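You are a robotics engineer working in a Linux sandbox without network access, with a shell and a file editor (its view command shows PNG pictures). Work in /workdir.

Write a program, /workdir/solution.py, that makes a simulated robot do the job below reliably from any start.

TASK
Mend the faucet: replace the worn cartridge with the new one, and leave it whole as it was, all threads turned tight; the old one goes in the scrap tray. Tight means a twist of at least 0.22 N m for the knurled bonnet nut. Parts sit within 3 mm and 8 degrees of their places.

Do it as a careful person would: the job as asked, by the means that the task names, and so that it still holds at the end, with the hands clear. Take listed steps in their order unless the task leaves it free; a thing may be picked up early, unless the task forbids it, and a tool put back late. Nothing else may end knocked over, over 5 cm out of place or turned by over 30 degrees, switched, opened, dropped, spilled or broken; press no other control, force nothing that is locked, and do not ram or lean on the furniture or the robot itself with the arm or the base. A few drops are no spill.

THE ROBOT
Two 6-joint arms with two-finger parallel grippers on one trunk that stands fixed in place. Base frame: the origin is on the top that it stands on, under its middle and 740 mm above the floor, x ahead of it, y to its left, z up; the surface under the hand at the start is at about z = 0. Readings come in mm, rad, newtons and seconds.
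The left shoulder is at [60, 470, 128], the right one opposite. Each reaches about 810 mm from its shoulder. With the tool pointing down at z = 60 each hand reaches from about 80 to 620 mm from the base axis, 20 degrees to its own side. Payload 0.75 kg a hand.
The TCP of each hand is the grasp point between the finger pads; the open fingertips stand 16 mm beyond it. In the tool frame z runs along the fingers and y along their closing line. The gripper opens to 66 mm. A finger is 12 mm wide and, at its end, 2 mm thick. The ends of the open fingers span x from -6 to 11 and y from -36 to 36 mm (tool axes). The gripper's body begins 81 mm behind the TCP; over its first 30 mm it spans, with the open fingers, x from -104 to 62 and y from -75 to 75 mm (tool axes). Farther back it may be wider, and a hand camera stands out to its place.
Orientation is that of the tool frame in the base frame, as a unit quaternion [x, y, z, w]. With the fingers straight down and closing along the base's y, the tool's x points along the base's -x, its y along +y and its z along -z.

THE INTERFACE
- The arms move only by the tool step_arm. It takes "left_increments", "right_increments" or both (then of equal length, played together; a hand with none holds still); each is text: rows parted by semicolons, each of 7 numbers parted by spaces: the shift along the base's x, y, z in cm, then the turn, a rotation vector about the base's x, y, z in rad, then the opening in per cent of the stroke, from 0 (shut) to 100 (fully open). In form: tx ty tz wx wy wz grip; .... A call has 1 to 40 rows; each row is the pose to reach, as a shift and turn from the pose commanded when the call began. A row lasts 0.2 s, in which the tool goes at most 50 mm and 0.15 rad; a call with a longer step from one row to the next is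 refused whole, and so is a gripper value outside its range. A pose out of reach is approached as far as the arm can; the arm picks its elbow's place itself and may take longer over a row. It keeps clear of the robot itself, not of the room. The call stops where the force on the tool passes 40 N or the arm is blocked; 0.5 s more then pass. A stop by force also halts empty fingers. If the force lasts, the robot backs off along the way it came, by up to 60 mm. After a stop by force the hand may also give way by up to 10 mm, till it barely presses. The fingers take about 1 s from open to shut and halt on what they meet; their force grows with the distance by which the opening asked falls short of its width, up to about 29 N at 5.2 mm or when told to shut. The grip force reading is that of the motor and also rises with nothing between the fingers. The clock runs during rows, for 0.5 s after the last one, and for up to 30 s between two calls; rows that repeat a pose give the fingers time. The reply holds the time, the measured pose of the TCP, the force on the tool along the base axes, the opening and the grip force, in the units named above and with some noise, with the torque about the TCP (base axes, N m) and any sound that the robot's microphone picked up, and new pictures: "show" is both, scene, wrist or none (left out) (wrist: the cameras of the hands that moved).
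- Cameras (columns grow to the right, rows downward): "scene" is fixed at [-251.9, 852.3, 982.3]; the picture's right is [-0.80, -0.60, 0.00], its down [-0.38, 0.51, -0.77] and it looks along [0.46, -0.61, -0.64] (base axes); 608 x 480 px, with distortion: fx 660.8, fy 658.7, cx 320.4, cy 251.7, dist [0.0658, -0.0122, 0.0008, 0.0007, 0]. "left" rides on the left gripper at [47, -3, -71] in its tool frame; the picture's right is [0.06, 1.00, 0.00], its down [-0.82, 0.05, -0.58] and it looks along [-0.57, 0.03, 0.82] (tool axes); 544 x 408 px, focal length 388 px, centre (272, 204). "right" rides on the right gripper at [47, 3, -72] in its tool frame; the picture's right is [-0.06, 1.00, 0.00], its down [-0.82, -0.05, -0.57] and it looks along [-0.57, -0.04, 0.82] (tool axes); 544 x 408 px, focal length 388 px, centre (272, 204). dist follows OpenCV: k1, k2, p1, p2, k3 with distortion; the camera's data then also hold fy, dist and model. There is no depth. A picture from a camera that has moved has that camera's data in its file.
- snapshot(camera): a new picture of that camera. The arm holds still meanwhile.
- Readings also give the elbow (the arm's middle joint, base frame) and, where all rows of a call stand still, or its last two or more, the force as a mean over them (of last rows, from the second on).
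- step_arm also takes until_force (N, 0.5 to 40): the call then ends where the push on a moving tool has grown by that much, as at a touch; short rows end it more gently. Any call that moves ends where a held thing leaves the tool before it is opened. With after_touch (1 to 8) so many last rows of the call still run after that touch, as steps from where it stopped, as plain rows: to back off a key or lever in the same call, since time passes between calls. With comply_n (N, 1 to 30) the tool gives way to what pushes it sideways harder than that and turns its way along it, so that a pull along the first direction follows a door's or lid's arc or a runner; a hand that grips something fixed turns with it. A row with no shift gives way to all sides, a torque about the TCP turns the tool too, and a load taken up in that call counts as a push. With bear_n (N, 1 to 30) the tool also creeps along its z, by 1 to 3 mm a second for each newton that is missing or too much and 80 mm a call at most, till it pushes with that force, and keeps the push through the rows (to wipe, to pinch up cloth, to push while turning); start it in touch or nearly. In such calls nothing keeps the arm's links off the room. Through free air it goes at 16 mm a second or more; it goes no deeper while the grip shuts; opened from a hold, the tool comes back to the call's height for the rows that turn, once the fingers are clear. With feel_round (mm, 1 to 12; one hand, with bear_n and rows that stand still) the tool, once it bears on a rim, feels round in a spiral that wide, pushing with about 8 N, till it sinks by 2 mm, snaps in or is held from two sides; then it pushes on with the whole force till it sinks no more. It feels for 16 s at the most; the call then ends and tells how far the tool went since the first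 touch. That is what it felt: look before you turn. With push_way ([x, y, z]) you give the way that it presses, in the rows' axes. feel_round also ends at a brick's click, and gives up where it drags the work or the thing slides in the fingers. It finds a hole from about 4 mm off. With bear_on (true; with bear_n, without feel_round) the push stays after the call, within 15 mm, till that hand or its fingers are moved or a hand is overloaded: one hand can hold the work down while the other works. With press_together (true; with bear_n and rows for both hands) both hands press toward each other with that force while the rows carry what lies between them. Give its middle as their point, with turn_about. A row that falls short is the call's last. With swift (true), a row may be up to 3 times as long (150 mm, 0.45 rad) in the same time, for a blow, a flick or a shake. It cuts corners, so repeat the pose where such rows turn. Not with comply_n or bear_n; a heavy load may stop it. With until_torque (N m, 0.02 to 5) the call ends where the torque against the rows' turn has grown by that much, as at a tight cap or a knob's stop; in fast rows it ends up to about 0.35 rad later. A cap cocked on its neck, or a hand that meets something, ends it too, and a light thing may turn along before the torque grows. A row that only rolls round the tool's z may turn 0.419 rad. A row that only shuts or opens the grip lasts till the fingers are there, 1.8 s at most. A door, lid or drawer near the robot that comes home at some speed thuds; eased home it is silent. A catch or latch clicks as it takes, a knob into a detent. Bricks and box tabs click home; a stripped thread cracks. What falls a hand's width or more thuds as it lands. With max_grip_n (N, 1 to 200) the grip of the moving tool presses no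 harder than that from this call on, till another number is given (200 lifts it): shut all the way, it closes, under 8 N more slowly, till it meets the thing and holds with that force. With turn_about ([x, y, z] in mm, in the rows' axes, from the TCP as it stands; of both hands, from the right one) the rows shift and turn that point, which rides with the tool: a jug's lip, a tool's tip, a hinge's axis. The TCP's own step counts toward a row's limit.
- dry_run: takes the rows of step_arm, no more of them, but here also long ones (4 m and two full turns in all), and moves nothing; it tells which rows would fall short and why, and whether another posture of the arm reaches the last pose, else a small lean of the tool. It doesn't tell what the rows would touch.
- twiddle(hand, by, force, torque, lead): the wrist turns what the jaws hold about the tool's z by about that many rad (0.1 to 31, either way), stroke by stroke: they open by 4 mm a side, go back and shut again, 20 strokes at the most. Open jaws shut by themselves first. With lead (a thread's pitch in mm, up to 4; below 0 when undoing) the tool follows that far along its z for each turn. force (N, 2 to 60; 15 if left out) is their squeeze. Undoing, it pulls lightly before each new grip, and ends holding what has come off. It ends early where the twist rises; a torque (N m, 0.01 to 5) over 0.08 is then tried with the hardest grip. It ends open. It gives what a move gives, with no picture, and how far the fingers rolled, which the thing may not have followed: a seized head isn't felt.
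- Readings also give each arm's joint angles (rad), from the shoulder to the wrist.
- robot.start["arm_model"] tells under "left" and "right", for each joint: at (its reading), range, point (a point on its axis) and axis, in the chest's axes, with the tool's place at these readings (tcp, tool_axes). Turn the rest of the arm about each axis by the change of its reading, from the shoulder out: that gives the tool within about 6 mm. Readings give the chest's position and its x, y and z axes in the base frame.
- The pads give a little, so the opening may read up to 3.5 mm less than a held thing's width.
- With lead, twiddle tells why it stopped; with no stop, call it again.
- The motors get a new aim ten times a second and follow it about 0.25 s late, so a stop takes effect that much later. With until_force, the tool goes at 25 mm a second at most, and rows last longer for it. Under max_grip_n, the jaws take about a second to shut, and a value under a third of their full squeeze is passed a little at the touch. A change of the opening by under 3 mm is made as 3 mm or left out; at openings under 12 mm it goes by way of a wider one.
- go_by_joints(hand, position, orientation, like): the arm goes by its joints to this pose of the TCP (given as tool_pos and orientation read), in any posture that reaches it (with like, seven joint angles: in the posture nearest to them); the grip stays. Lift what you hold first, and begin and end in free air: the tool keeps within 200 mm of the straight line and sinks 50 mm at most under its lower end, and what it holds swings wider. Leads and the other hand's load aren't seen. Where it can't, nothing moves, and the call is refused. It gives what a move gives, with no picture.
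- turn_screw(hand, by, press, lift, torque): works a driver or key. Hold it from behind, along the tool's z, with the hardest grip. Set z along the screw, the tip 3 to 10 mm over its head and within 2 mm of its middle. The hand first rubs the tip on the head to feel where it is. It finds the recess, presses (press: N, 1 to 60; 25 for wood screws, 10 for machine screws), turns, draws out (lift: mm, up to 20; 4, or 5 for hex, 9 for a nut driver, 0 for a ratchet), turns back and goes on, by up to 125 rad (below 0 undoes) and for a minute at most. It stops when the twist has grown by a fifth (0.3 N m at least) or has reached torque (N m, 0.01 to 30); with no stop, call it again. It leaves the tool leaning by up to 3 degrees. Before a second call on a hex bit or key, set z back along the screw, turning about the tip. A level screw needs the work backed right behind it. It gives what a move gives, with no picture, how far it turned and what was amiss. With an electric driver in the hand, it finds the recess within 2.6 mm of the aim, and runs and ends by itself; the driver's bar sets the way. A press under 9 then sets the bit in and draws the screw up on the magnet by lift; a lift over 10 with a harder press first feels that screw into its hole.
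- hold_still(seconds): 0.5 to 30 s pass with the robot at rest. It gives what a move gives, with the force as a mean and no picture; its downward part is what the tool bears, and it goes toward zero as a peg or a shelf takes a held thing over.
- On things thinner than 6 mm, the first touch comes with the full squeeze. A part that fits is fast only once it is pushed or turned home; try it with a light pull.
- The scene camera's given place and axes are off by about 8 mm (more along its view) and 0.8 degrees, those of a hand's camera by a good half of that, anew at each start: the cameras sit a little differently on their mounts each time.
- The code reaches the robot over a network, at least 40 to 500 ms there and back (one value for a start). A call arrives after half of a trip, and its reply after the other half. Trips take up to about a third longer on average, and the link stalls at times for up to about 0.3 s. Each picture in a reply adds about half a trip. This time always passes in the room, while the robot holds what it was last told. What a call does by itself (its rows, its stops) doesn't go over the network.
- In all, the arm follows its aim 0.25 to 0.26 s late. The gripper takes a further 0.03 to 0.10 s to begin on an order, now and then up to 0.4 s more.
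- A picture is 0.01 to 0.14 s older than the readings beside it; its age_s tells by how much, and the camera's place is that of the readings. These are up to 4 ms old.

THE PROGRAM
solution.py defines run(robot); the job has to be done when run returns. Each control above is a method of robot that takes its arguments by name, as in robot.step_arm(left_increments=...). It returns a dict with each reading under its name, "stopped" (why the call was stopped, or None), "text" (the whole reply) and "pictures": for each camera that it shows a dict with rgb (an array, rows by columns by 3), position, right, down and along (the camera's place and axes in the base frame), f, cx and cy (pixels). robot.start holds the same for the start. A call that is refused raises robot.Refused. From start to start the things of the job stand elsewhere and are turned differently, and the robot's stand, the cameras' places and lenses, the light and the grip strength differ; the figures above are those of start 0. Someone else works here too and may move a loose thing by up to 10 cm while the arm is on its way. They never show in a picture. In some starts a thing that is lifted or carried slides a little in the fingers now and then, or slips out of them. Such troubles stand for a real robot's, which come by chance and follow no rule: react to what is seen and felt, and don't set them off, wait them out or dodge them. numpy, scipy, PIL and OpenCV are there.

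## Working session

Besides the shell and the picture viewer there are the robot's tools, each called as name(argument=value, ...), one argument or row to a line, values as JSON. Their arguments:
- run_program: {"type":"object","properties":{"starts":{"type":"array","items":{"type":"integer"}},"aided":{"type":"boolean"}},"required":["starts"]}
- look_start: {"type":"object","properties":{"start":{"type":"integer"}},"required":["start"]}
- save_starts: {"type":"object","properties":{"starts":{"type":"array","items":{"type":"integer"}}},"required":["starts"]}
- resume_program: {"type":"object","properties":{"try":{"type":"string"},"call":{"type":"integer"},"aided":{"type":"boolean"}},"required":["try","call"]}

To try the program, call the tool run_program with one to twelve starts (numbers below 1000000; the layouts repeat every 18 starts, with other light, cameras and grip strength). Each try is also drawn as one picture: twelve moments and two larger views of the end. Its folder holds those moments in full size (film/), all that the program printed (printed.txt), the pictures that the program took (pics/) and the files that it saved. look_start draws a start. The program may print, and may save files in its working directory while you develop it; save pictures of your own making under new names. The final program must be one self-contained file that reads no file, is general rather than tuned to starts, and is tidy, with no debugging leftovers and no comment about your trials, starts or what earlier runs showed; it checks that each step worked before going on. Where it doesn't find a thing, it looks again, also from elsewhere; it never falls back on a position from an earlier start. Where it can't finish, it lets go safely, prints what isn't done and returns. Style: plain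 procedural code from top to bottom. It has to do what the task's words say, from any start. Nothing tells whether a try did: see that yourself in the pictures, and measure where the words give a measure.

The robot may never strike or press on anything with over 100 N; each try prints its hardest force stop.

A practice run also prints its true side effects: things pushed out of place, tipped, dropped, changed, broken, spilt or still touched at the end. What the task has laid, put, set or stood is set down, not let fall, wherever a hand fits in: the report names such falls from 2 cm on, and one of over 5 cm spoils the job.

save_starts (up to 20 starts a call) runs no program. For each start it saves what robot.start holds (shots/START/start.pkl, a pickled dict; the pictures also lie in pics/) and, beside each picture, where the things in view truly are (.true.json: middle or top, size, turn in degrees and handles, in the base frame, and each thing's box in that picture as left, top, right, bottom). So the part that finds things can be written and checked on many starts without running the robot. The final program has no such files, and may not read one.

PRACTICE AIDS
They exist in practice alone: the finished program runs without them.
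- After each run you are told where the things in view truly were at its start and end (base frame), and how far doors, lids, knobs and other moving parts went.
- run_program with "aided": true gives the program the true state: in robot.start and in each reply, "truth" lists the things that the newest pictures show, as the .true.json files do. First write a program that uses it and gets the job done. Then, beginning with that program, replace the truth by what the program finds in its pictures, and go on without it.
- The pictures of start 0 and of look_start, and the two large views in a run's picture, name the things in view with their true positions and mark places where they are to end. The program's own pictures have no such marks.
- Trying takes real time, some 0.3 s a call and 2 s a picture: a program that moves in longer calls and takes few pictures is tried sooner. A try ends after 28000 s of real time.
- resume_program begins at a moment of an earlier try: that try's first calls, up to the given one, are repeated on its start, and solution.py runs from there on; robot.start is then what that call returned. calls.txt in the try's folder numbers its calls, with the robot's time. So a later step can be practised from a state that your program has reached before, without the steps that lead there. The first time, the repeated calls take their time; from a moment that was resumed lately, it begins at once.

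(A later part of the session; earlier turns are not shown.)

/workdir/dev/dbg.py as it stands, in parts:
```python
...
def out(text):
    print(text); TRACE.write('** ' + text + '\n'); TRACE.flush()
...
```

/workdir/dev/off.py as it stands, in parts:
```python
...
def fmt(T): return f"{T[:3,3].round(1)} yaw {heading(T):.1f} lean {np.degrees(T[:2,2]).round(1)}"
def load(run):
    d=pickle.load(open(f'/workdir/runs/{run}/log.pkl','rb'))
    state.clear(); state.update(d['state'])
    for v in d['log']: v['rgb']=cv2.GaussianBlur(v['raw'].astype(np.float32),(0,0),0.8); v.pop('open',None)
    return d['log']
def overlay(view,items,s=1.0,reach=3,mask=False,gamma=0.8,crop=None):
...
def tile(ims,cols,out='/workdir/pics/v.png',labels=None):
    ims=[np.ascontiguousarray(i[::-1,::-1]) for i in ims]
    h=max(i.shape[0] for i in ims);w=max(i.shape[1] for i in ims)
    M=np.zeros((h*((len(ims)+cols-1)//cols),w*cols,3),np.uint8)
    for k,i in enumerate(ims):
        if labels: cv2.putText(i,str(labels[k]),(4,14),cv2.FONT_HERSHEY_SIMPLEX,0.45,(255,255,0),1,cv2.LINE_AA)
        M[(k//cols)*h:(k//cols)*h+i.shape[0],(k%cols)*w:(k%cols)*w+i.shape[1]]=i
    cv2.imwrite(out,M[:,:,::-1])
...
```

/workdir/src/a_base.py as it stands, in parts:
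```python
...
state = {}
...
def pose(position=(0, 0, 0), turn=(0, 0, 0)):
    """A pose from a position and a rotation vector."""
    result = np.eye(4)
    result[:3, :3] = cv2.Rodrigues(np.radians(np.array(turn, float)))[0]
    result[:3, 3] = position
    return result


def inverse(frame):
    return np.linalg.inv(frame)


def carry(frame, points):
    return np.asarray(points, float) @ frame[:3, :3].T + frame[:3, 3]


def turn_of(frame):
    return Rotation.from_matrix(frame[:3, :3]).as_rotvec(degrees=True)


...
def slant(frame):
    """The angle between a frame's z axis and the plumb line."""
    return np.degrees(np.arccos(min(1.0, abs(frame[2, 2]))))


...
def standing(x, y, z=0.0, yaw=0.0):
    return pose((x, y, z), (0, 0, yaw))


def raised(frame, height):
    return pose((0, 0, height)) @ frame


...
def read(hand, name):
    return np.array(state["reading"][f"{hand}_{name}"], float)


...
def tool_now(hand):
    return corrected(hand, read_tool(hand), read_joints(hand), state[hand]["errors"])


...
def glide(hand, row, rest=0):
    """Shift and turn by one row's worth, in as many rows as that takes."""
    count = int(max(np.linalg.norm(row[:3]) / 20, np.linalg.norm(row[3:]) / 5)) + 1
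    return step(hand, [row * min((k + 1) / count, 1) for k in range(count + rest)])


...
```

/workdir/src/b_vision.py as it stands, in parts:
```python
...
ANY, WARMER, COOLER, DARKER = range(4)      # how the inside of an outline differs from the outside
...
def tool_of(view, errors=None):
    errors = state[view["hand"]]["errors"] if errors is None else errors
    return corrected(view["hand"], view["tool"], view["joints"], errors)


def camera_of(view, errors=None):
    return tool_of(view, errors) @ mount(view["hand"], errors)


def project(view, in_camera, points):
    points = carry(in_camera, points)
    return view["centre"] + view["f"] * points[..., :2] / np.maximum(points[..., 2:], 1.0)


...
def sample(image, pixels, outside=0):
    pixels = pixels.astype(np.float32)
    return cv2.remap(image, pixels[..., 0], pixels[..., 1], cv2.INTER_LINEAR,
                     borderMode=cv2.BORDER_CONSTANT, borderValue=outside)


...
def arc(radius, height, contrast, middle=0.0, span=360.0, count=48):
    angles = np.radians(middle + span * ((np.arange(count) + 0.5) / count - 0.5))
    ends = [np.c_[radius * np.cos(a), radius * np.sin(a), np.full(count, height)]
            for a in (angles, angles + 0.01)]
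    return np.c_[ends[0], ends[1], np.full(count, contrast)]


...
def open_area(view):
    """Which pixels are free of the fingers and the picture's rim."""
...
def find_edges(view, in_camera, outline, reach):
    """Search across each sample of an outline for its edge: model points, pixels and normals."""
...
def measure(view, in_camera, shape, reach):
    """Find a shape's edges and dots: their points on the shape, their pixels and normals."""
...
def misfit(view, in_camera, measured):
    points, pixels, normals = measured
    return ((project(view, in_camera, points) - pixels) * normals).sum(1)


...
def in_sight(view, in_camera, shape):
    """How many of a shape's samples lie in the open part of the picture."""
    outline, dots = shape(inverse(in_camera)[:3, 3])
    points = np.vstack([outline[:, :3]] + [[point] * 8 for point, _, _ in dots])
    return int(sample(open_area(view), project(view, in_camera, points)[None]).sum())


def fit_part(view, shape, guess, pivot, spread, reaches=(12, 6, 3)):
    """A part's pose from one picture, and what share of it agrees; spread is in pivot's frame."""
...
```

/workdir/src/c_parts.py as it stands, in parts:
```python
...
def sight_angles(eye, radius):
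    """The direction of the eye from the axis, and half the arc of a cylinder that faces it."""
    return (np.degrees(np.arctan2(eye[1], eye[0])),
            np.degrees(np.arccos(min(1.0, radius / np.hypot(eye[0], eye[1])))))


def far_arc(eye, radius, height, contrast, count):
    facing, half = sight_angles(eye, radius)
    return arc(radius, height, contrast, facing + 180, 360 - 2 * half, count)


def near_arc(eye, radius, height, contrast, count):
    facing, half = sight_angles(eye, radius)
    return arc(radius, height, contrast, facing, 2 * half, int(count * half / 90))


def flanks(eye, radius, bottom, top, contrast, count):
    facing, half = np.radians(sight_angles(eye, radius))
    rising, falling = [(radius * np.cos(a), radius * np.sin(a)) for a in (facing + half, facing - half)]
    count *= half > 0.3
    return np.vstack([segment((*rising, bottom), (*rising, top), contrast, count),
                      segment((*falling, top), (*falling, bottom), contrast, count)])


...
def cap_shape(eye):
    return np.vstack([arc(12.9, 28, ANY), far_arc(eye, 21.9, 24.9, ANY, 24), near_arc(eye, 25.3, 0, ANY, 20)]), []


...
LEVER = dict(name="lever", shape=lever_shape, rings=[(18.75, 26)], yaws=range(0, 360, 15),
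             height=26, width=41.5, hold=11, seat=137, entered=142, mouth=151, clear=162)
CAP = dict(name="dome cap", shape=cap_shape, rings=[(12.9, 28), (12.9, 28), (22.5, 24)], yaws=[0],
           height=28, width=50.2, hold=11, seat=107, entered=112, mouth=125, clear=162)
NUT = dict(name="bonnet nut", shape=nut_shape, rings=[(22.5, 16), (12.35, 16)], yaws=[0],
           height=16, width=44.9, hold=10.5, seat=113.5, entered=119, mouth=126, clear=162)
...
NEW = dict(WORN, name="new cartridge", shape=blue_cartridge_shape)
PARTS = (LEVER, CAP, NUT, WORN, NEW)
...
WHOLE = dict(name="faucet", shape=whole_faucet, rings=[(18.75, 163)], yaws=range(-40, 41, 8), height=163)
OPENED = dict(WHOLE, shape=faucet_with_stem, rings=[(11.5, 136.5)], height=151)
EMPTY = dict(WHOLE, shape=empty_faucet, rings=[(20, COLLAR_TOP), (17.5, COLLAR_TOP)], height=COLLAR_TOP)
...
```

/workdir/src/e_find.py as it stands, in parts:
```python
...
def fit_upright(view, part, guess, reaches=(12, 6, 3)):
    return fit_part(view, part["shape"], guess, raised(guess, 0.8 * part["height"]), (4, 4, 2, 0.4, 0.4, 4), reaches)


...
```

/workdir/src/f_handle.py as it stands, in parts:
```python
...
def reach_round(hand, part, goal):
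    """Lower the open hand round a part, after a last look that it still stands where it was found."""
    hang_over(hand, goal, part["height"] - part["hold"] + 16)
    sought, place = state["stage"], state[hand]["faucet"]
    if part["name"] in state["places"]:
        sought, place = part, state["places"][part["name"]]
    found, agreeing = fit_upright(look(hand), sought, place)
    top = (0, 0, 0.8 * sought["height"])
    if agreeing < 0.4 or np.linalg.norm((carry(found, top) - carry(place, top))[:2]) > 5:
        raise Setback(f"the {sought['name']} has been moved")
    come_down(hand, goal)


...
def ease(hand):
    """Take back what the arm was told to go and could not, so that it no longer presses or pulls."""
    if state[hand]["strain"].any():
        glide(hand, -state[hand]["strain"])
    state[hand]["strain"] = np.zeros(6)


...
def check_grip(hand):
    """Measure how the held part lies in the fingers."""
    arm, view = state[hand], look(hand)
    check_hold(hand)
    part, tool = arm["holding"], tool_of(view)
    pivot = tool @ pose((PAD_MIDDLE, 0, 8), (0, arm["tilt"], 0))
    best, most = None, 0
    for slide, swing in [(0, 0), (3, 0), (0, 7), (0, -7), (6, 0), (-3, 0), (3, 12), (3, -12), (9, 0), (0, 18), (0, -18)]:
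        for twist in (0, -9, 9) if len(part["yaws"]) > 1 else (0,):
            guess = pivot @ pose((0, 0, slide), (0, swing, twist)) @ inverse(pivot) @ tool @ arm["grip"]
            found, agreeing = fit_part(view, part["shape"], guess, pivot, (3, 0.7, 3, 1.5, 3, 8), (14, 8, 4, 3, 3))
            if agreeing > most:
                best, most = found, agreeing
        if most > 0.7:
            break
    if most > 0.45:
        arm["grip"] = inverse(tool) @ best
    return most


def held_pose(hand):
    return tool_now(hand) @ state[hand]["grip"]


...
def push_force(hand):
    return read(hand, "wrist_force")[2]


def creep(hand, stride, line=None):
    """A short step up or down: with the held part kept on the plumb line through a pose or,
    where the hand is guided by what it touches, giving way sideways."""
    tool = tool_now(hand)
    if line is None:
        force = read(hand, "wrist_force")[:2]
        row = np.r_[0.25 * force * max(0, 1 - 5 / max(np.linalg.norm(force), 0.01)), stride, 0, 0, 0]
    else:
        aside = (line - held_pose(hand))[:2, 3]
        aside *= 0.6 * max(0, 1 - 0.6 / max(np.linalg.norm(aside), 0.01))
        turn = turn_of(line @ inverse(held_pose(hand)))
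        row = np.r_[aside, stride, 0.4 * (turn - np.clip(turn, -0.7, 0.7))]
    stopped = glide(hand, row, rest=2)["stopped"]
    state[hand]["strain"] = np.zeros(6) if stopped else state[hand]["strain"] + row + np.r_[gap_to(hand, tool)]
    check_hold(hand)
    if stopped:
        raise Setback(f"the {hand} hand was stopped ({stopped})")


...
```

View /workdir/pics/v.png

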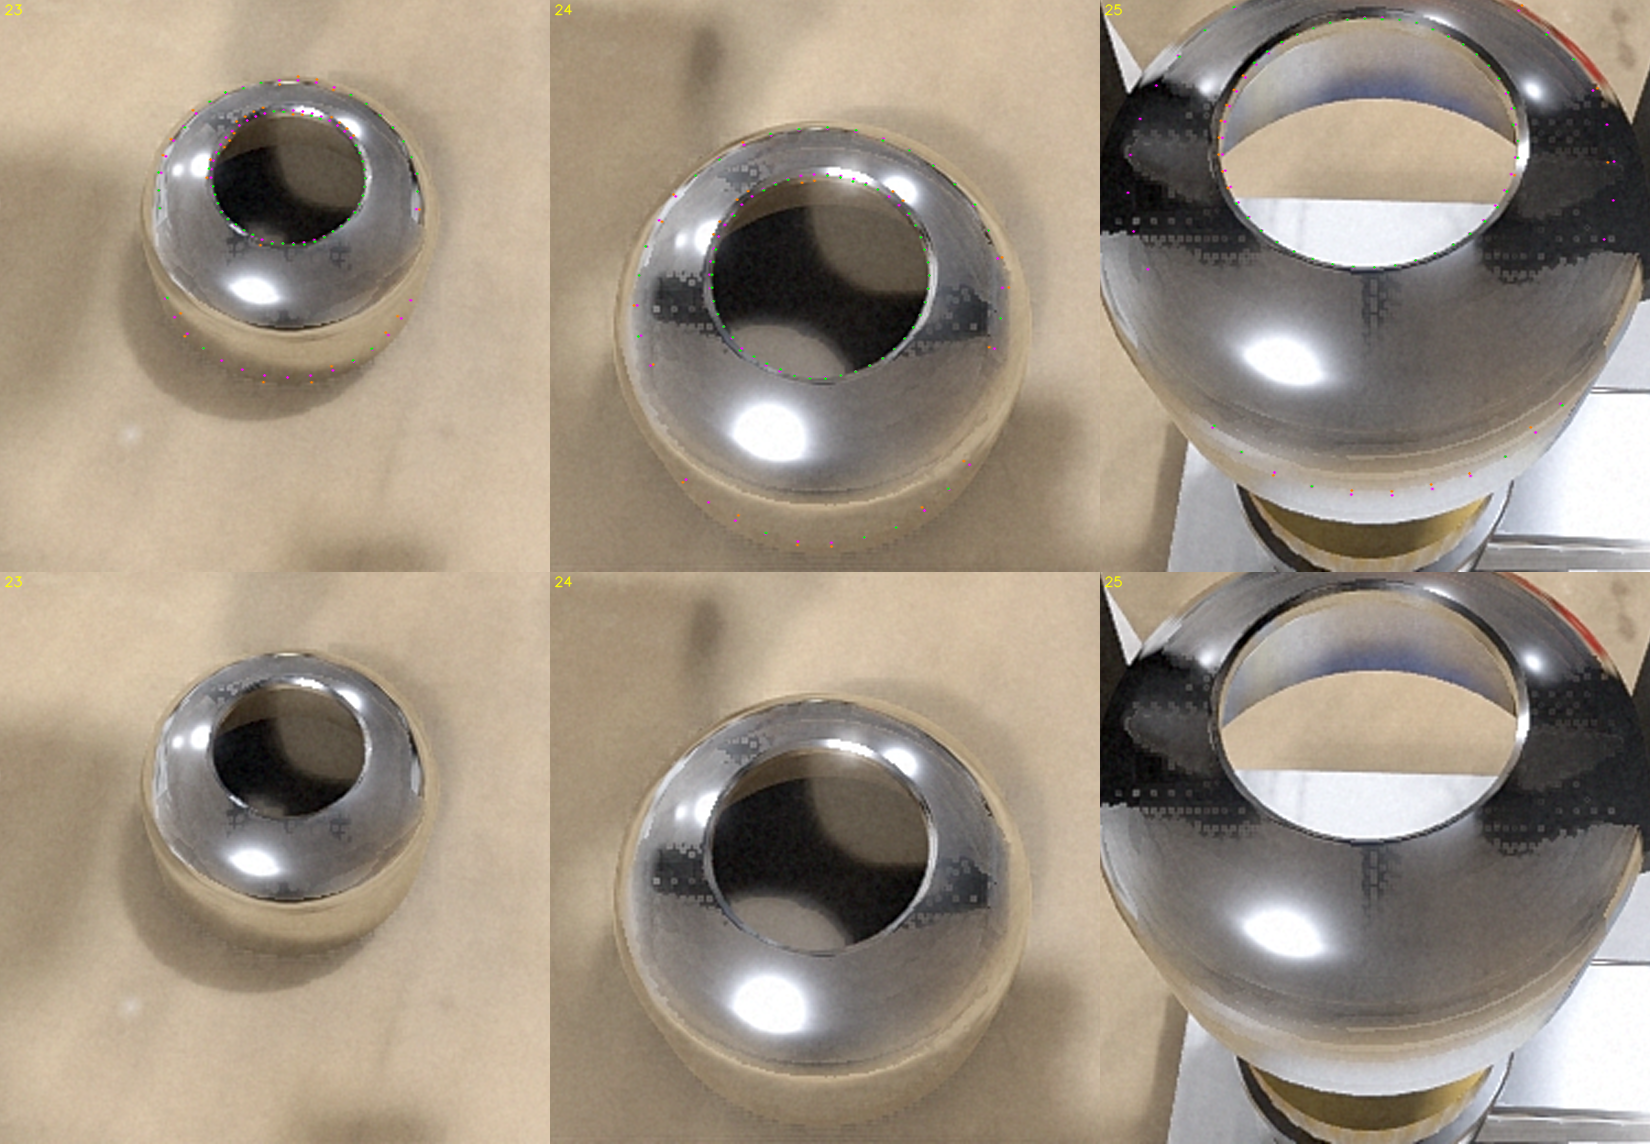

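```bash
cd /workdir; cat > dev/t25.py <<'E'
exec(open('/workdir/dev/off.py').read())
import os
items=[]
for run in ('026_start4','026_start0','028_start4'):
    L=load(run)
    for i,v in enumerate(L):
        t=[x for x in v['truth'] or [] if 'dome' in x['name']]
        if not t: continue
        t=t[0]
        h=v['hand']; state[h]['errors']=v['errors'] if v['errors'].any() and v['call']>40 else state[h]['errors']
        cam=camera_of(v); open_area(v)
        g=standing(*t['centre'][:2],t['foot_top_z'][0])
        p=project(v,inverse(cam),carry(g,(0,0,28))); d=np.linalg.norm(carry(g,(0,0,28))-cam[:3,3])
        if d<230 and 80<p[0]<460 and 50<p[1]<350 and (g[2,3]<3 or v['holding']=='dome cap'):
            res=[]
            for r,z in ((12.9,28),(12.7,28),(12.5,28),(12.3,28)):
                shape=lambda eye:(arc(r,z,ANY,count=72),[])
                f,s=fit_part(v,shape,g,raised(g,28),(10,10,30,.1,.1,.1),(30,14,8,4,3,2))
                f2,s2=fit_part(v,shape,f,raised(f,28),(10,10,30,10,10,.1),(4,3,2))
                res.append(f'{(f[:3,3]-g[:3,3]).round(1)} {s:.2f}')
            print(run,i,h,v['holding'],round(d),t['tilt'],' | '.join(res),'free tilt',np.degrees((inverse(tool_of(v))@f2)[:2,2]-(inverse(tool_of(v))@f)[:2,2]).round(1),round(s2,2))
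E
python3 dev/t25.py
```

```text
026_start4 23 left dome cap 77 1 [ 1.3  4.4 -0.6] 0.97 | [0.9 4.9 0.4] 0.97 | [0.6 5.4 1.4] 0.97 | [0.2 5.9 2.4] 0.97 free tilt [-1.   0.4] 0.99
026_start4 47 left None 205 0 [-0.1  1.3 -0.2] 0.89 | [-0.1  3.8  1.5] 0.89 | [-0.1  6.2  3.1] 0.88 | [-0.2  8.8  4.9] 0.88 free tilt [1.3 0.2] 1.0
026_start4 51 left None 151 0 [-0.9  0.7 -2.8] 0.82 | [-1.   2.  -0.8] 0.82 | [-1.2  3.2  1.2] 0.82 | [-1.4  4.4  3.3] 0.82 free tilt [-0.1  2.2] 0.88
026_start0 23 right dome cap 81 6 [-1.1 -3.6  5.9] 0.71 | [-1.6 -4.2  6.7] 0.71 | [-2.2 -4.9  7.5] 0.71 | [-2.7 -5.5  8.3] 0.69 free tilt [1.8 0.1] 0.76
028_start4 14 left None 207 0 [-0.4  1.  -0.4] 0.88 | [-0.4  3.6  1.4] 0.88 | [-0.4  6.1  3.2] 0.88 | [-0.5  8.7  5. ] 0.88 free tilt [ 0.7 -0.2] 0.9
028_start4 18 left None 152 0 [-0.7  0.6 -3.4] 0.76 | [-0.9  1.8 -1.3] 0.76 | [-1.1  2.9  0.8] 0.76 | [-1.2  4.1  2.8] 0.76 free tilt [-0.5  1.9] 0.81
028_start4 22 left None 148 0 [-1.5  1.4 -3. ] 0.88 | [-1.6  2.6 -1. ] 0.88 | [-1.7  3.8  0.9] 0.88 | [-1.9  5.   2.9] 0.88 free tilt [-0.3  1.3] 0.89
028_start4 23 left None 143 0 [-1.6  4.2  2.8] 0.75 | [-2.   5.2  4.7] 0.75 | [-1.7  3.8  0.8] 0.75 | [-2.1  4.9  2.8] 0.76 free tilt [-0.9  0.9] 0.76
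028_start4 24 left None 103 0 [-1.3  4.2  2.8] 0.85 | [-1.6  4.8  4.2] 0.85 | [-1.8  5.4  5.6] 0.85 | [-2.1  5.9  6.9] 0.86 free tilt [ 5.3 -2.2] 0.82
028_start4 25 left dome cap 75 0 [ 1.7  3.9 -0. ] 0.99 | [1.3 4.4 0.9] 0.99 | [0.9 4.9 1.9] 0.99 | [0.5 5.4 2.8] 0.99 free tilt [0.5 0.1] 0.99
```

```bash
cd /workdir; cat > dev/t26.py <<'E'
exec(open('/workdir/dev/off.py').read())
ims=[]
for run,i in (('026_start4',23),('028_start4',25),('028_start4',24),('026_start0',23)):
    L=load(run); v=L[i]; t=[x for x in v['truth'] if 'dome' in x['name']][0]
    g=standing(*t['centre'][:2],t['foot_top_z'][0])
    f,s=fit_part(v,lambda eye:(arc(12.9,28,ANY,count=72),[]),g,raised(g,28),(10,10,30,.1,.1,.1),(30,14,8,4,3,2))
    T=inverse(camera_of(v))@f
    c=project(v,T,(0,0,22))
    shape=lambda eye:(np.vstack([arc(12.9,28,ANY),arc(25.4,0,ANY),far_arc(eye,25.4,14,ANY,30)]),[])
    ims.append(overlay(v,[(shape,T)],2.9,reach=0,crop=(c[0]-140,max(c[1]-140,0),c[0]+140,c[1]+110)))
tile(ims,2)
E
python3 dev/t26.py
```

```text
(no output)
```

View /workdir/pics/v.png

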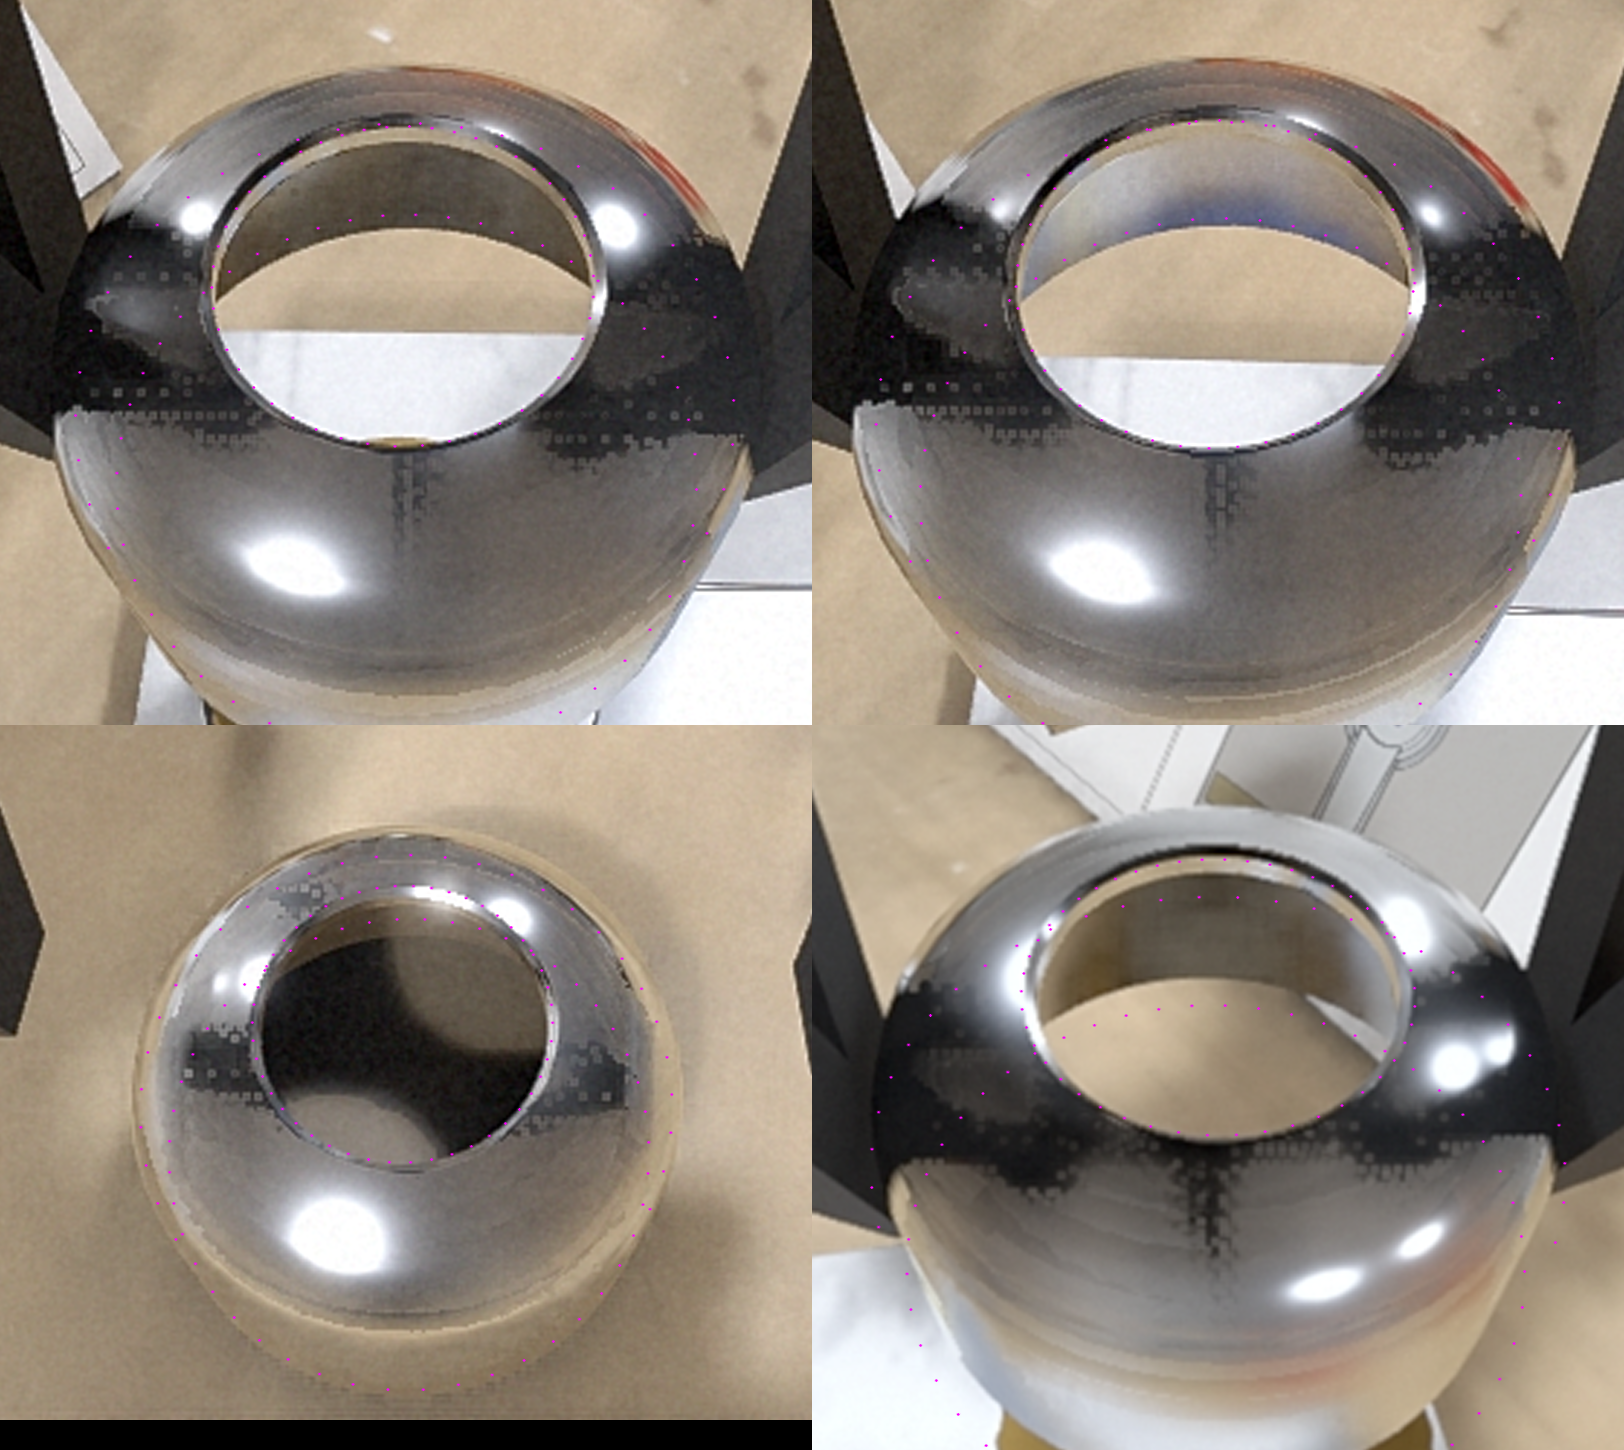

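```bash
cd /workdir; cat > dev/t27.py <<'E'
exec(open('/workdir/dev/off.py').read())
V=[]
for run,ii in (('026_start4',(23,51,47)),('028_start4',(25,24,23,18,22)),('026_start0',(23,))):
    L=load(run)
    for i in ii:
        v=L[i]; t=[x for x in v['truth'] if 'dome' in x['name']][0]
        g=standing(*t['centre'][:2],t['foot_top_z'][0]); open_area(v)
        f,s=fit_part(v,lambda eye:(near_arc(eye,12.6,27.4,ANY,72),[]),g,raised(g,28),(10,10,.5,.1,.1,.1),(30,14,8,4,3,2))
        V.append(dict(v=v,cam=inverse(camera_of(v)),f=f,tilt=t['tilt'],g=g,name=f'{run} {i}'))
def through(o,eye,r,z):
    p=o[:,:3]; q=p+(eye-p)*(z-p[:,2:])/(eye[2]-p[:,2:])
    return o[np.linalg.norm(q[:,:2],axis=1)<r]
def feats(eye,P):
    facing=sight_angles(eye,1)[0]
    return [arc(P[0],P[1],ANY,facing,190,40), arc(P[0],P[2],ANY,facing+180,110,20), arc(P[3],0,ANY,facing+180,70,30), near_arc(eye,25.4,0,ANY,40), arc(P[4],P[5],ANY,facing+180,110,24), flanks(eye,25.4,1,13,ANY,8)]
def masks(eye,P):
    F=feats(eye,P); m=[np.ones(len(f),bool) for f in F]
    p=F[2][:,:3]; q=p+(eye-p)*(26-p[:,2:])/(eye[2]-p[:,2:]); m[2]=np.linalg.norm(q[:,:2],axis=1)<11.5
    return m
P=np.array([12.6,27.4,25.8,23.6,21.9,24.4]); X=np.zeros((len(V),5))
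def T_of(d,x): return d['cam']@raised(d['f'],28)@pose(x[:3],(*x[3:],0))@pose((0,0,-28))
X[8,3:]=0
for reach in (14,10,6,4,3,3):
    M=[]
    for d,x in zip(V,X):
        T=T_of(d,x); eye=inverse(T)[:3,3]; row=[]
        for f,m in zip(feats(eye,P),masks(eye,P)):
            r=[]
            for k in np.flatnonzero(m):
                a,b,c=find_edges(d['v'],T,f[k:k+1],reach)
                if len(a): r.append((k,b[0],c[0]))
            row.append(r)
        M.append((eye,row))
    def res(z,split=False):
        P=z[:6];X=z[6:].reshape(-1,5);out=[];sp=[]
        for d,x,(eye,row) in zip(V,X,M):
            T=T_of(d,x); s=[]
            for f,r in zip(feats(eye,P),row):
                e=np.zeros(0)
                if r:
                    k,b,c=map(np.array,zip(*r)); e=((project(d['v'],T,f[k,:3])-b)*c).sum(1)
                s.append(e); e=e/max(.7,reach/5); out.append(0.7*np.sign(e)*np.sqrt(np.log1p(e**2)))
            sp.append(s)
            out.append(x/[10,10,1.5,*[0.4+d['tilt']]*2])
        if split: return sp
        return np.concatenate(out+[(P-[12.6,27.4,25.8,23.6,21.9,24.4])/[1,.5,1,2,1,2]])
    z=least_squares(res,np.r_[P,X.ravel()],max_nfev=15).x; P=z[:6];X=z[6:].reshape(-1,5)
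    print(reach,P)
for d,x,s in zip(V,X,res(z,True)): print(d['name'],d['tilt'],x,[f'{(np.abs(e)<1.2).sum()}/{len(e)} {np.median(e) if len(e) else 0:.1f}' for e in s])
ims=[]
for k in (0,3,4,8):
    d=V[k];T=T_of(d,X[k]);c=project(d['v'],T,(0,0,22))
    ims.append(overlay(d['v'],[(lambda eye:(np.vstack([f[m] for f,m in zip(feats(eye,P),masks(eye,P))]),[]),T)],2.6,reach=3,crop=(c[0]-140,max(c[1]-165,0),c[0]+140,c[1]+110)))
tile(ims,2)
E
python3 dev/t27.py
```

```text
14 [13.04 26.86 26.53 24.14 22.27 23.08]
10 [13.05 26.7  26.29 24.02 22.15 23.17]
6 [13.05 26.54 26.08 23.95 22.08 23.39]
4 [13.03 26.41 26.04 23.78 22.13 23.34]
3 [12.99 26.5  26.08 23.54 22.3  23.12]
3 [12.97 26.57 26.11 23.46 22.44 22.99]
026_start4 23 1 [-0.58  0.12  2.11  1.45  0.78] ['30/40 0.2', '16/20 0.1', '30/30 -0.3', '22/23 -0.4', '13/24 0.3', '14/16 0.1']
026_start4 51 0 [ 0.2  -2.08 -2.35  0.2   0.16] ['36/40 -0.1', '10/20 -1.0', '27/29 0.3', '19/28 0.4', '23/24 -0.0', '2/15 1.9']
026_start4 47 0 [ 0.21 -1.64  0.18 -0.28 -0.11] ['38/40 -0.2', '11/20 -1.0', '2/6 1.3', '12/28 1.3', '15/19 -0.0', '12/16 -0.4']
028_start4 25 0 [-0.53  0.14  2.21  0.76 -0.1 ] ['33/40 0.2', '16/20 0.2', '30/30 -0.3', '23/23 -0.4', '15/24 0.1', '14/16 0.0']
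028_start4 24 0 [ 0.34 -0.74 -0.28 -0.03  0.14] ['39/40 0.0', '15/19 -0.4', '26/26 0.1', '10/18 -0.4', '19/24 -0.0', '4/12 1.3']
028_start4 23 0 [ 0.78 -1.97 -2.53 -0.05  0.03] ['36/39 -0.2', '13/20 -0.6', '25/28 0.1', '12/26 1.2', '16/24 -0.3', '3/13 2.0']
028_start4 18 0 [ 0.21 -2.27 -2.95  0.23  0.13] ['33/40 -0.1', '11/20 -0.7', '26/27 0.3', '17/30 0.8', '23/24 -0.0', '7/16 1.2']
028_start4 22 0 [ 0.19 -1.76 -1.92  0.25 -0.02] ['39/40 -0.0', '12/20 -0.6', '28/28 0.1', '16/28 0.5', '19/24 0.1', '5/13 1.0']
026_start0 23 6 [-0.27 -0.7   2.7   2.97 -1.02] ['25/40 -0.1', '18/20 0.2', '15/19 0.2', '24/27 0.3', '15/20 -0.3', '12/13 -0.2']
```

View /workdir/pics/v.png

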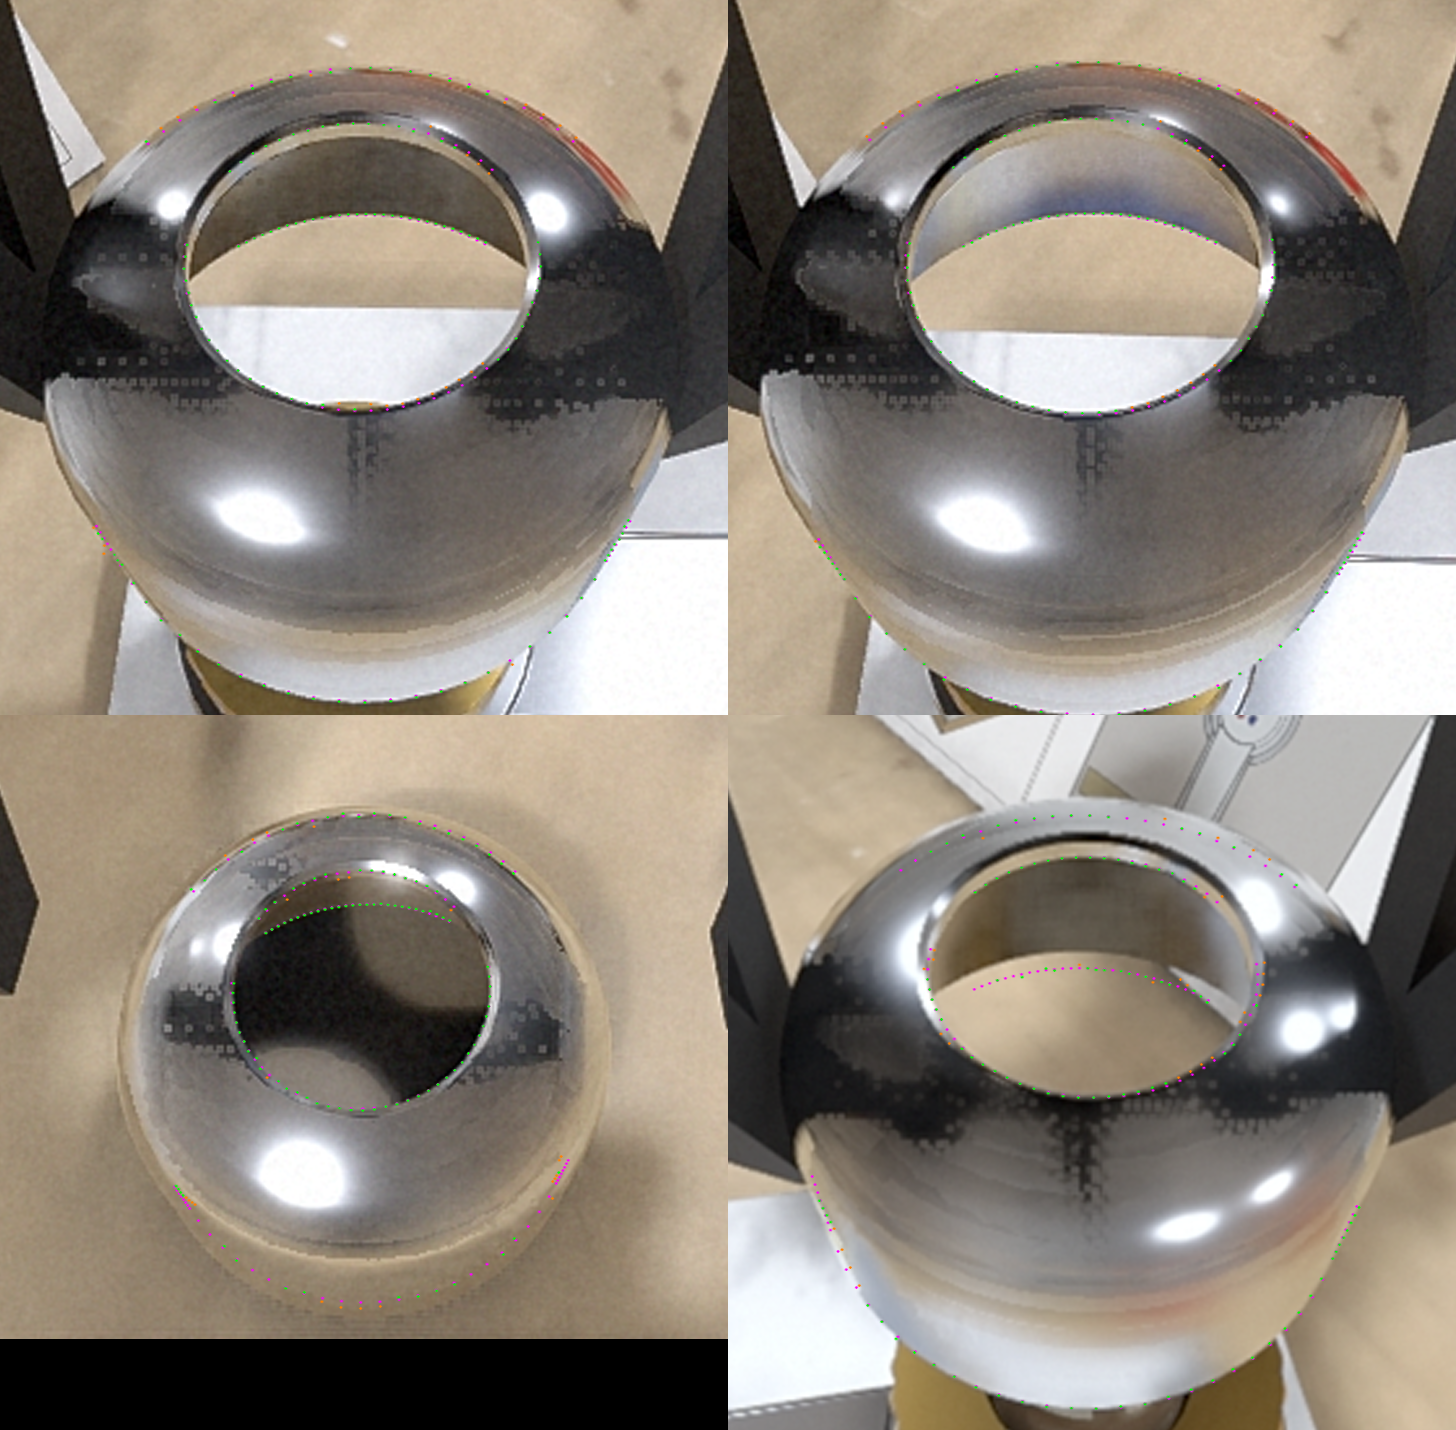

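```bash
cd /workdir; python3 - <<'E'
def sub(path, old, new):
    s = open(path).read()
    assert s.count(old) == 1, (path, old[:50], s.count(old))
    open(path, 'w').write(s.replace(old, new))
sub('src/c_parts.py', '''    return np.vstack([arc(12.9, 28, ANY), far_arc(eye, 21.9, 24.9, ANY, 24), near_arc(eye, 25.3, 0, ANY, 20)]), []
''', '''    """The hole, the outside, and as much of the lower rim as shows through the hole."""
    facing = sight_angles(eye, 0)[0]
    inside = arc(23.5, 0, ANY, facing + 180, 80, 20)
    passing = inside[:, :2] + (eye[:2] - inside[:, :2]) * 26 / eye[2]
    return np.vstack([arc(13, 26.5, ANY, facing, 230, 34), arc(13, 26.1, ANY, facing + 180, 130, 10),
                      inside[np.linalg.norm(passing, axis=1) < 11.5], arc(22.4, 23, ANY, facing + 180, 110, 14),
                      near_arc(eye, 25.4, 0, ANY, 20), flanks(eye, 25.4, 1, 13, ANY, 3)]), []
''')
sub('src/c_parts.py', 'rings=[(12.9, 28), (12.9, 28), (22.5, 24)]', 'rings=[(13, 26.5), (13, 26.5), (22.5, 23)]')
E
cat > dev/t28.py <<'E'
exec(open('/workdir/dev/off.py').read())
rng=np.random.default_rng(0)
names={'dome':(CAP,0),'bonnet':(NUT,0),'lever':(LEVER,38),'new cart':(NEW,0)}
def score(v,shape,f,reach):
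    T=inverse(camera_of(v))@f; m=measure(v,T,shape,reach)
    return (np.abs(misfit(v,T,m))<1.2).sum()/max(in_sight(v,T,shape),50)
R={}
for run in sys.argv[1:]:
    L=load(run)
    for i,v in enumerate(L):
        if v['call']<45 or v['holding']: continue
        cam=camera_of(v)
        tr={x['name']:x for x in v['truth'] or [] if 'centre' in x}
        cands=[]
        for k,(part,off) in names.items():
            for n,t in tr.items():
                if k in n and t['foot_top_z'][0]<6: cands.append((part,standing(*t['centre'][:2],t['foot_top_z'][0],t['yaw'])@pose((0,off,0)),part['name']))
        if 'faucet' in tr and ('faucet' in v['who'] or 'reach_round' in v['who']):
            t=tr['faucet']; lev=[x for n,x in tr.items() if 'lever' in n and x['foot_top_z'][0]>100]
            st,n=(WHOLE,'WHOLE') if lev else (EMPTY,'EMPTY') if 'fit_cart' in v['who'] else (OPENED,'OPENED')
            cands.append((st,standing(*t['centre'][:2],0,t['yaw'])@pose((0,35.5,0)),n))
        for part,g,n in cands:
            top=carry(g,(0,0,.8*part['height'])); p=project(v,inverse(cam),top); d=np.linalg.norm(top-cam[:3,3])
            if d<260 and 100<p[0]<440 and 50<p[1]<330 and sample(open_area(v),p[None,None])[0,0]:
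                f,s=fit_upright(v,part,g,(24,12,6,3))
                R.setdefault(n,[[],[]])[0].append([score(v,part['shape'],f,r) for r in (3,5,7)]+[d,*(f-g)[:3,3]])
                for _ in range(3):
                    a=rng.uniform(0,6.3); w=pose(rng.uniform(15,45)*np.array([np.cos(a),np.sin(a),0]))@g
                    f2,s=fit_upright(v,part,w)
                    if np.linalg.norm((f2-f)[:2,3])>5: R[n][1].append([score(v,part['shape'],f2,r) for r in (3,5,7)])
for n,(a,b) in R.items():
    a=np.array(a);b=np.array(b)
    print(n,len(a),'true min',a[:,:3].min(0),'med',np.median(a[:,:3],0),'false max',b.max(0),'med',np.median(b,0),'err',a[:,4:].mean(0),a[:,4:].std(0))
E
python3 dev/t28.py 026_start4 026_start0 028_start4
```

```text
WHOLE 2 true min [0.83 0.81 0.78] med [0.86 0.84 0.81] false max [0.22 0.21 0.18] med [0.21 0.17 0.15] err [0.34 1.97 0.71] [0.25 2.55 0.29]
OPENED 15 true min [0.69 0.69 0.67] med [0.85 0.82 0.81] false max [0.53 0.53 0.48] med [0.3  0.29 0.25] err [1.13 3.39 0.26] [1.02 1.77 0.58]
EMPTY 3 true min [0.75 0.75 0.74] med [0.9  0.88 0.87] false max [0.29 0.29 0.29] med [0.11 0.11 0.11] err [-1.12  2.69  0.66] [2.26 2.37 0.11]
new cartridge 12 true min [0.79 0.71 0.7 ] med [0.83 0.79 0.75] false max [0.34 0.29 0.25] med [0.22 0.21 0.2 ] err [-4.09  3.41  0.33] [1.39 2.   0.75]
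bonnet nut 3 true min [0.98 0.98 0.97] med [0.98 0.98 0.97] false max [0.39 0.33 0.31] med [0.33 0.29 0.27] err [-2.48  3.11  1.78] [0.12 0.11 0.09]
dome cap 5 true min [0.73 0.65 0.54] med [0.78 0.73 0.68] false max [0.47 0.38 0.32] med [0.32 0.31 0.27] err [-0.83  1.11 -1.97] [0.25 0.98 0.81]
lever 2 true min [0.79 0.77 0.74] med [0.81 0.78 0.75] false max [0.42 0.37 0.32] med [0.27 0.26 0.22] err [-0.8   2.2  -0.22] [0.02 0.02 0.05]
```

```bash
cd /workdir; python3 - <<'E'
def sub(path, old, new):
    s = open(path).read()
    assert s.count(old) == 1, (path, old[:50], s.count(old))
    open(path, 'w').write(s.replace(old, new))
f='src/f_handle.py'
sub(f, '''    """Take back what the arm was told to go and could not, so that it no longer presses or pulls."""
    if state[hand]["strain"].any():
        glide(hand, -state[hand]["strain"])
    state[hand]["strain"] = np.zeros(6)
''', '''    """Take back what the arm was told to go and could not, till it only just presses or pulls."""
    strain, state[hand]["strain"] = state[hand]["strain"], np.zeros(6)
    for _ in range(4):
        if -np.sign(strain[2]) * push_force(hand) > 8:
            glide(hand, -strain / 4, rest=1)
''')
sub(f, '''    tool = tool_now(hand)
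    if line is None:
        force = read(hand, "wrist_force")[:2]
        row = np.r_[0.25 * force * max(0, 1 - 5 / max(np.linalg.norm(force), 0.01)), stride, 0, 0, 0]
    else:
        aside = (line - held_pose(hand))[:2, 3]
        aside *= 0.6 * max(0, 1 - 0.6 / max(np.linalg.norm(aside), 0.01))
        turn = turn_of(line @ inverse(held_pose(hand)))
        row = np.r_[aside, stride, 0.4 * (turn - np.clip(turn, -0.7, 0.7))]
''', '''    tool, force = tool_now(hand), read(hand, "wrist_force")[:2]
    if line is None:
        row = np.r_[0.25 * beyond(force, 5), stride, 0, 0, 0]
    else:
        aside = 0.6 * beyond((line - held_pose(hand))[:2, 3], 0.6) + 0.4 * beyond(force, 12)
        row = np.r_[aside, stride, 0.4 * beyond(turn_of(line @ inverse(held_pose(hand))), 0.7)]
''')
sub(f, '''def creep(hand''', '''def beyond(vector, length):
    """The part of a vector that exceeds a length."""
    return vector * (1 - length / max(np.linalg.norm(vector), length))


def creep(hand''')
sub(f, "if most > 0.7:", "if most > 0.78:")
sub(f, "if agreeing < 0.4 or", "if agreeing < 0.45 or")
E
cat > dev/t29.py <<'E'
exec(open('/workdir/dev/off.py').read())
import time
NAMED = {p['name']:p for p in PARTS}
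KEY={'lever':'lever','dome cap':'dome','bonnet nut':'bonnet','worn cartridge':'worn','new cartridge':'new cart'}
ims=[];lab=[]
for run in sys.argv[1:]:
    L=load(run)
    for i,v in enumerate(L):
        if not v['who'].startswith('check_grip'): continue
        h=v['hand']; part=NAMED[v['holding']]
        tilt=np.degrees(np.arccos(-v['grip'][2,2]))
        state[h].update(holding=part,grip=v['grip'],tilt=tilt)
        look=lambda hand:v; check_hold=lambda hand:None
        t0=time.time(); s=check_grip(h); P=tool_of(v)@state[h]['grip']
        t=[x for x in v['truth'] or [] if KEY[part['name']] in x['name']]
        print(run,i,part['name'],f'{s:.2f} {time.time()-t0:.1f}s prior',fmt(tool_of(v)@v['grip']),'fit',fmt(P),f'slant {slant(P):.1f}',[(x['centre'],x['yaw'],x['tilt'],x['foot_top_z']) for x in t])
E
python3 dev/t29.py 026_start4 026_start0 028_start4
```

```text
026_start4 21 lever 0.91 0.1s prior [304.6  87.1 165.4] yaw -55.2 lean [ 0.4 -0.6] fit [305.5  88.3 164.2] yaw -56.7 lean [ 0.3 -0.9] slant 0.9 [([274.0, 61.0, 177.0], -56.0, 1, [164.0, 190.0])]
026_start4 23 dome cap 0.84 0.0s prior [306.3  83.5 165.5] yaw -55.3 lean [ 0.8 -0.6] fit [306.   83.7 168. ] yaw -54.3 lean [ 0.9 -1.6] slant 1.8 [([306.0, 78.0, 179.0], -57.0, 1, [165.0, 194.0])]
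026_start4 26 bonnet nut 0.99 0.0s prior [307.6  86.6 166.2] yaw -53.7 lean [ 0.5 -0.6] fit [307.4  86.9 166.3] yaw -53.8 lean [ 0.9 -1.2] slant 1.5 [([307.0, 82.0, 173.0], -99.0, 1, [165.0, 182.0])]
026_start4 28 worn cartridge 0.79 0.2s prior [307.6  79.8 139.1] yaw -55.4 lean [0.2 0. ] fit [311.2  86.6 141. ] yaw -56.6 lean [ -5.  -10.2] slant 11.4 [([305.0, 76.0, 173.0], -58.0, 13, [135.0, 211.0])]
026_start4 36 worn cartridge 0.88 0.1s prior [ 187.5 -418.8  194.8] yaw -106.3 lean [22.4  9.7] fit [ 187.7 -418.7  195. ] yaw -104.0 lean [22.2  9.5] slant 24.9 [([194.0, -415.0, 223.0], -101.0, 24, [183.0, 264.0])]
026_start4 44 new cartridge 0.84 0.1s prior [320.1 363.1  25.5] yaw -138.9 lean [ 1.3 -0.6] fit [320.  362.4  25.9] yaw -130.5 lean [ 1.5 -0.7] slant 1.6 [([325.0, 358.0, 58.0], -132.0, 1, [25.0, 92.0])]
026_start4 45 new cartridge 0.86 0.1s prior [305.8  80.8 137.1] yaw -55.5 lean [ 0.1 -0.6] fit [305.9  81.1 137.1] yaw -55.0 lean [ 0.1 -0.8] slant 0.8 [([304.0, 76.0, 170.0], -56.0, 1, [137.0, 203.0])]
026_start4 48 bonnet nut 0.99 0.0s prior [101.4 278.6  29.3] yaw -74.0 lean [ 0.1 -0.8] fit [100.9 278.6  29.4] yaw -75.9 lean [ 0.6 -1.2] slant 1.4 [([103.0, 275.0, 36.0], -120.0, 1, [28.0, 44.0])]
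026_start4 49 bonnet nut 0.97 0.0s prior [309.   83.5 174.9] yaw -55.0 lean [-0.1  0.5] fit [308.9  83.6 175. ] yaw -55.0 lean [-0.1  0.3] slant 0.3 [([308.0, 79.0, 182.0], -99.0, 1, [173.0, 191.0])]
026_start0 21 lever 0.79 0.1s prior [377.6  -7.4 167.4] yaw -115.4 lean [-0.4 -0.6] fit [377.3  -7.4 167.6] yaw -115.6 lean [-0.3 -1.1] slant 1.1 [([342.0, 10.0, 180.0], -116.0, 2, [166.0, 194.0])]
026_start0 23 dome cap 0.79 0.0s prior [381.   -6.3 158.2] yaw -116.4 lean [-2.2 -3.4] fit [380.3  -7.  160.4] yaw -115.7 lean [-2.1 -4.4] slant 4.9 [([379.0, -7.0, 172.0], -117.0, 6, [155.0, 189.0])]
026_start0 26 bonnet nut 0.40 0.4s prior [378.6  -9.5 160.4] yaw -117.7 lean [-1.2 -1.8] fit [378.6  -9.5 160.4] yaw -117.7 lean [-1.2 -1.8] slant 2.2 [([377.0, -11.0, 179.0], -31.0, 15, [163.0, 194.0])]
026_start0 28 worn cartridge 0.82 0.1s prior [379.6 -11.9 129.8] yaw -118.4 lean [-0.7 -1.1] fit [380.2 -10.5 129.9] yaw -117.8 lean [-2.  -3.3] slant 3.9 [([376.0, -12.0, 163.0], -117.0, 4, [129.0, 197.0])]
026_start0 42 worn cartridge 0.86 0.1s prior [ 331.2 -409.4  188.5] yaw -160.4 lean [19.8  5.6] fit [ 331.5 -409.2  188.6] yaw -160.8 lean [19.5  5.4] slant 20.7 [([340.0, -404.0, 219.0], -159.0, 21, [181.0, 256.0])]
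028_start4 3 worn cartridge 0.85 0.1s prior [ 337.9 -320.9   66.5] yaw -92.5 lean [-0.3 -0.5] fit [ 341.6 -319.7   67. ] yaw -92.0 lean [-5.6 -2.5] slant 6.1 [([333.0, -323.0, 98.0], -94.0, 7, [62.0, 134.0])]
028_start4 12 new cartridge 0.80 0.1s prior [304.4  76.3 130.5] yaw -57.7 lean [ 0.6 -0.5] fit [303.7  76.3 132.5] yaw -58.7 lean [ 0.5 -0.5] slant 0.7 [([302.0, 71.0, 164.0], -60.0, 0, [131.0, 197.0])]
028_start4 16 bonnet nut 0.97 0.0s prior [306.   76.2 174.4] yaw -57.2 lean [-0.3  0.6] fit [306.7  77.  174.2] yaw -52.0 lean [-0.  -0.2] slant 0.2 [([306.0, 72.0, 181.0], -99.0, 1, [173.0, 190.0])]
028_start4 25 dome cap 0.82 0.0s prior [305.5  78.1 175.1] yaw -57.5 lean [-0.3  0.5] fit [303.8  81.8 181.1] yaw -56.2 lean [ 0.1 -0.9] slant 0.9 [([303.0, 77.0, 192.0], -67.0, 0, [178.0, 207.0])]
028_start4 29 lever 0.83 0.1s prior [307.5  80.3 168.4] yaw -56.0 lean [ 0.  -0.3] fit [307.8  80.1 168.3] yaw -58.4 lean [ 0.3 -0.8] slant 0.9 [([275.0, 54.0, 181.0], -57.0, 1, [168.0, 194.0])]
```

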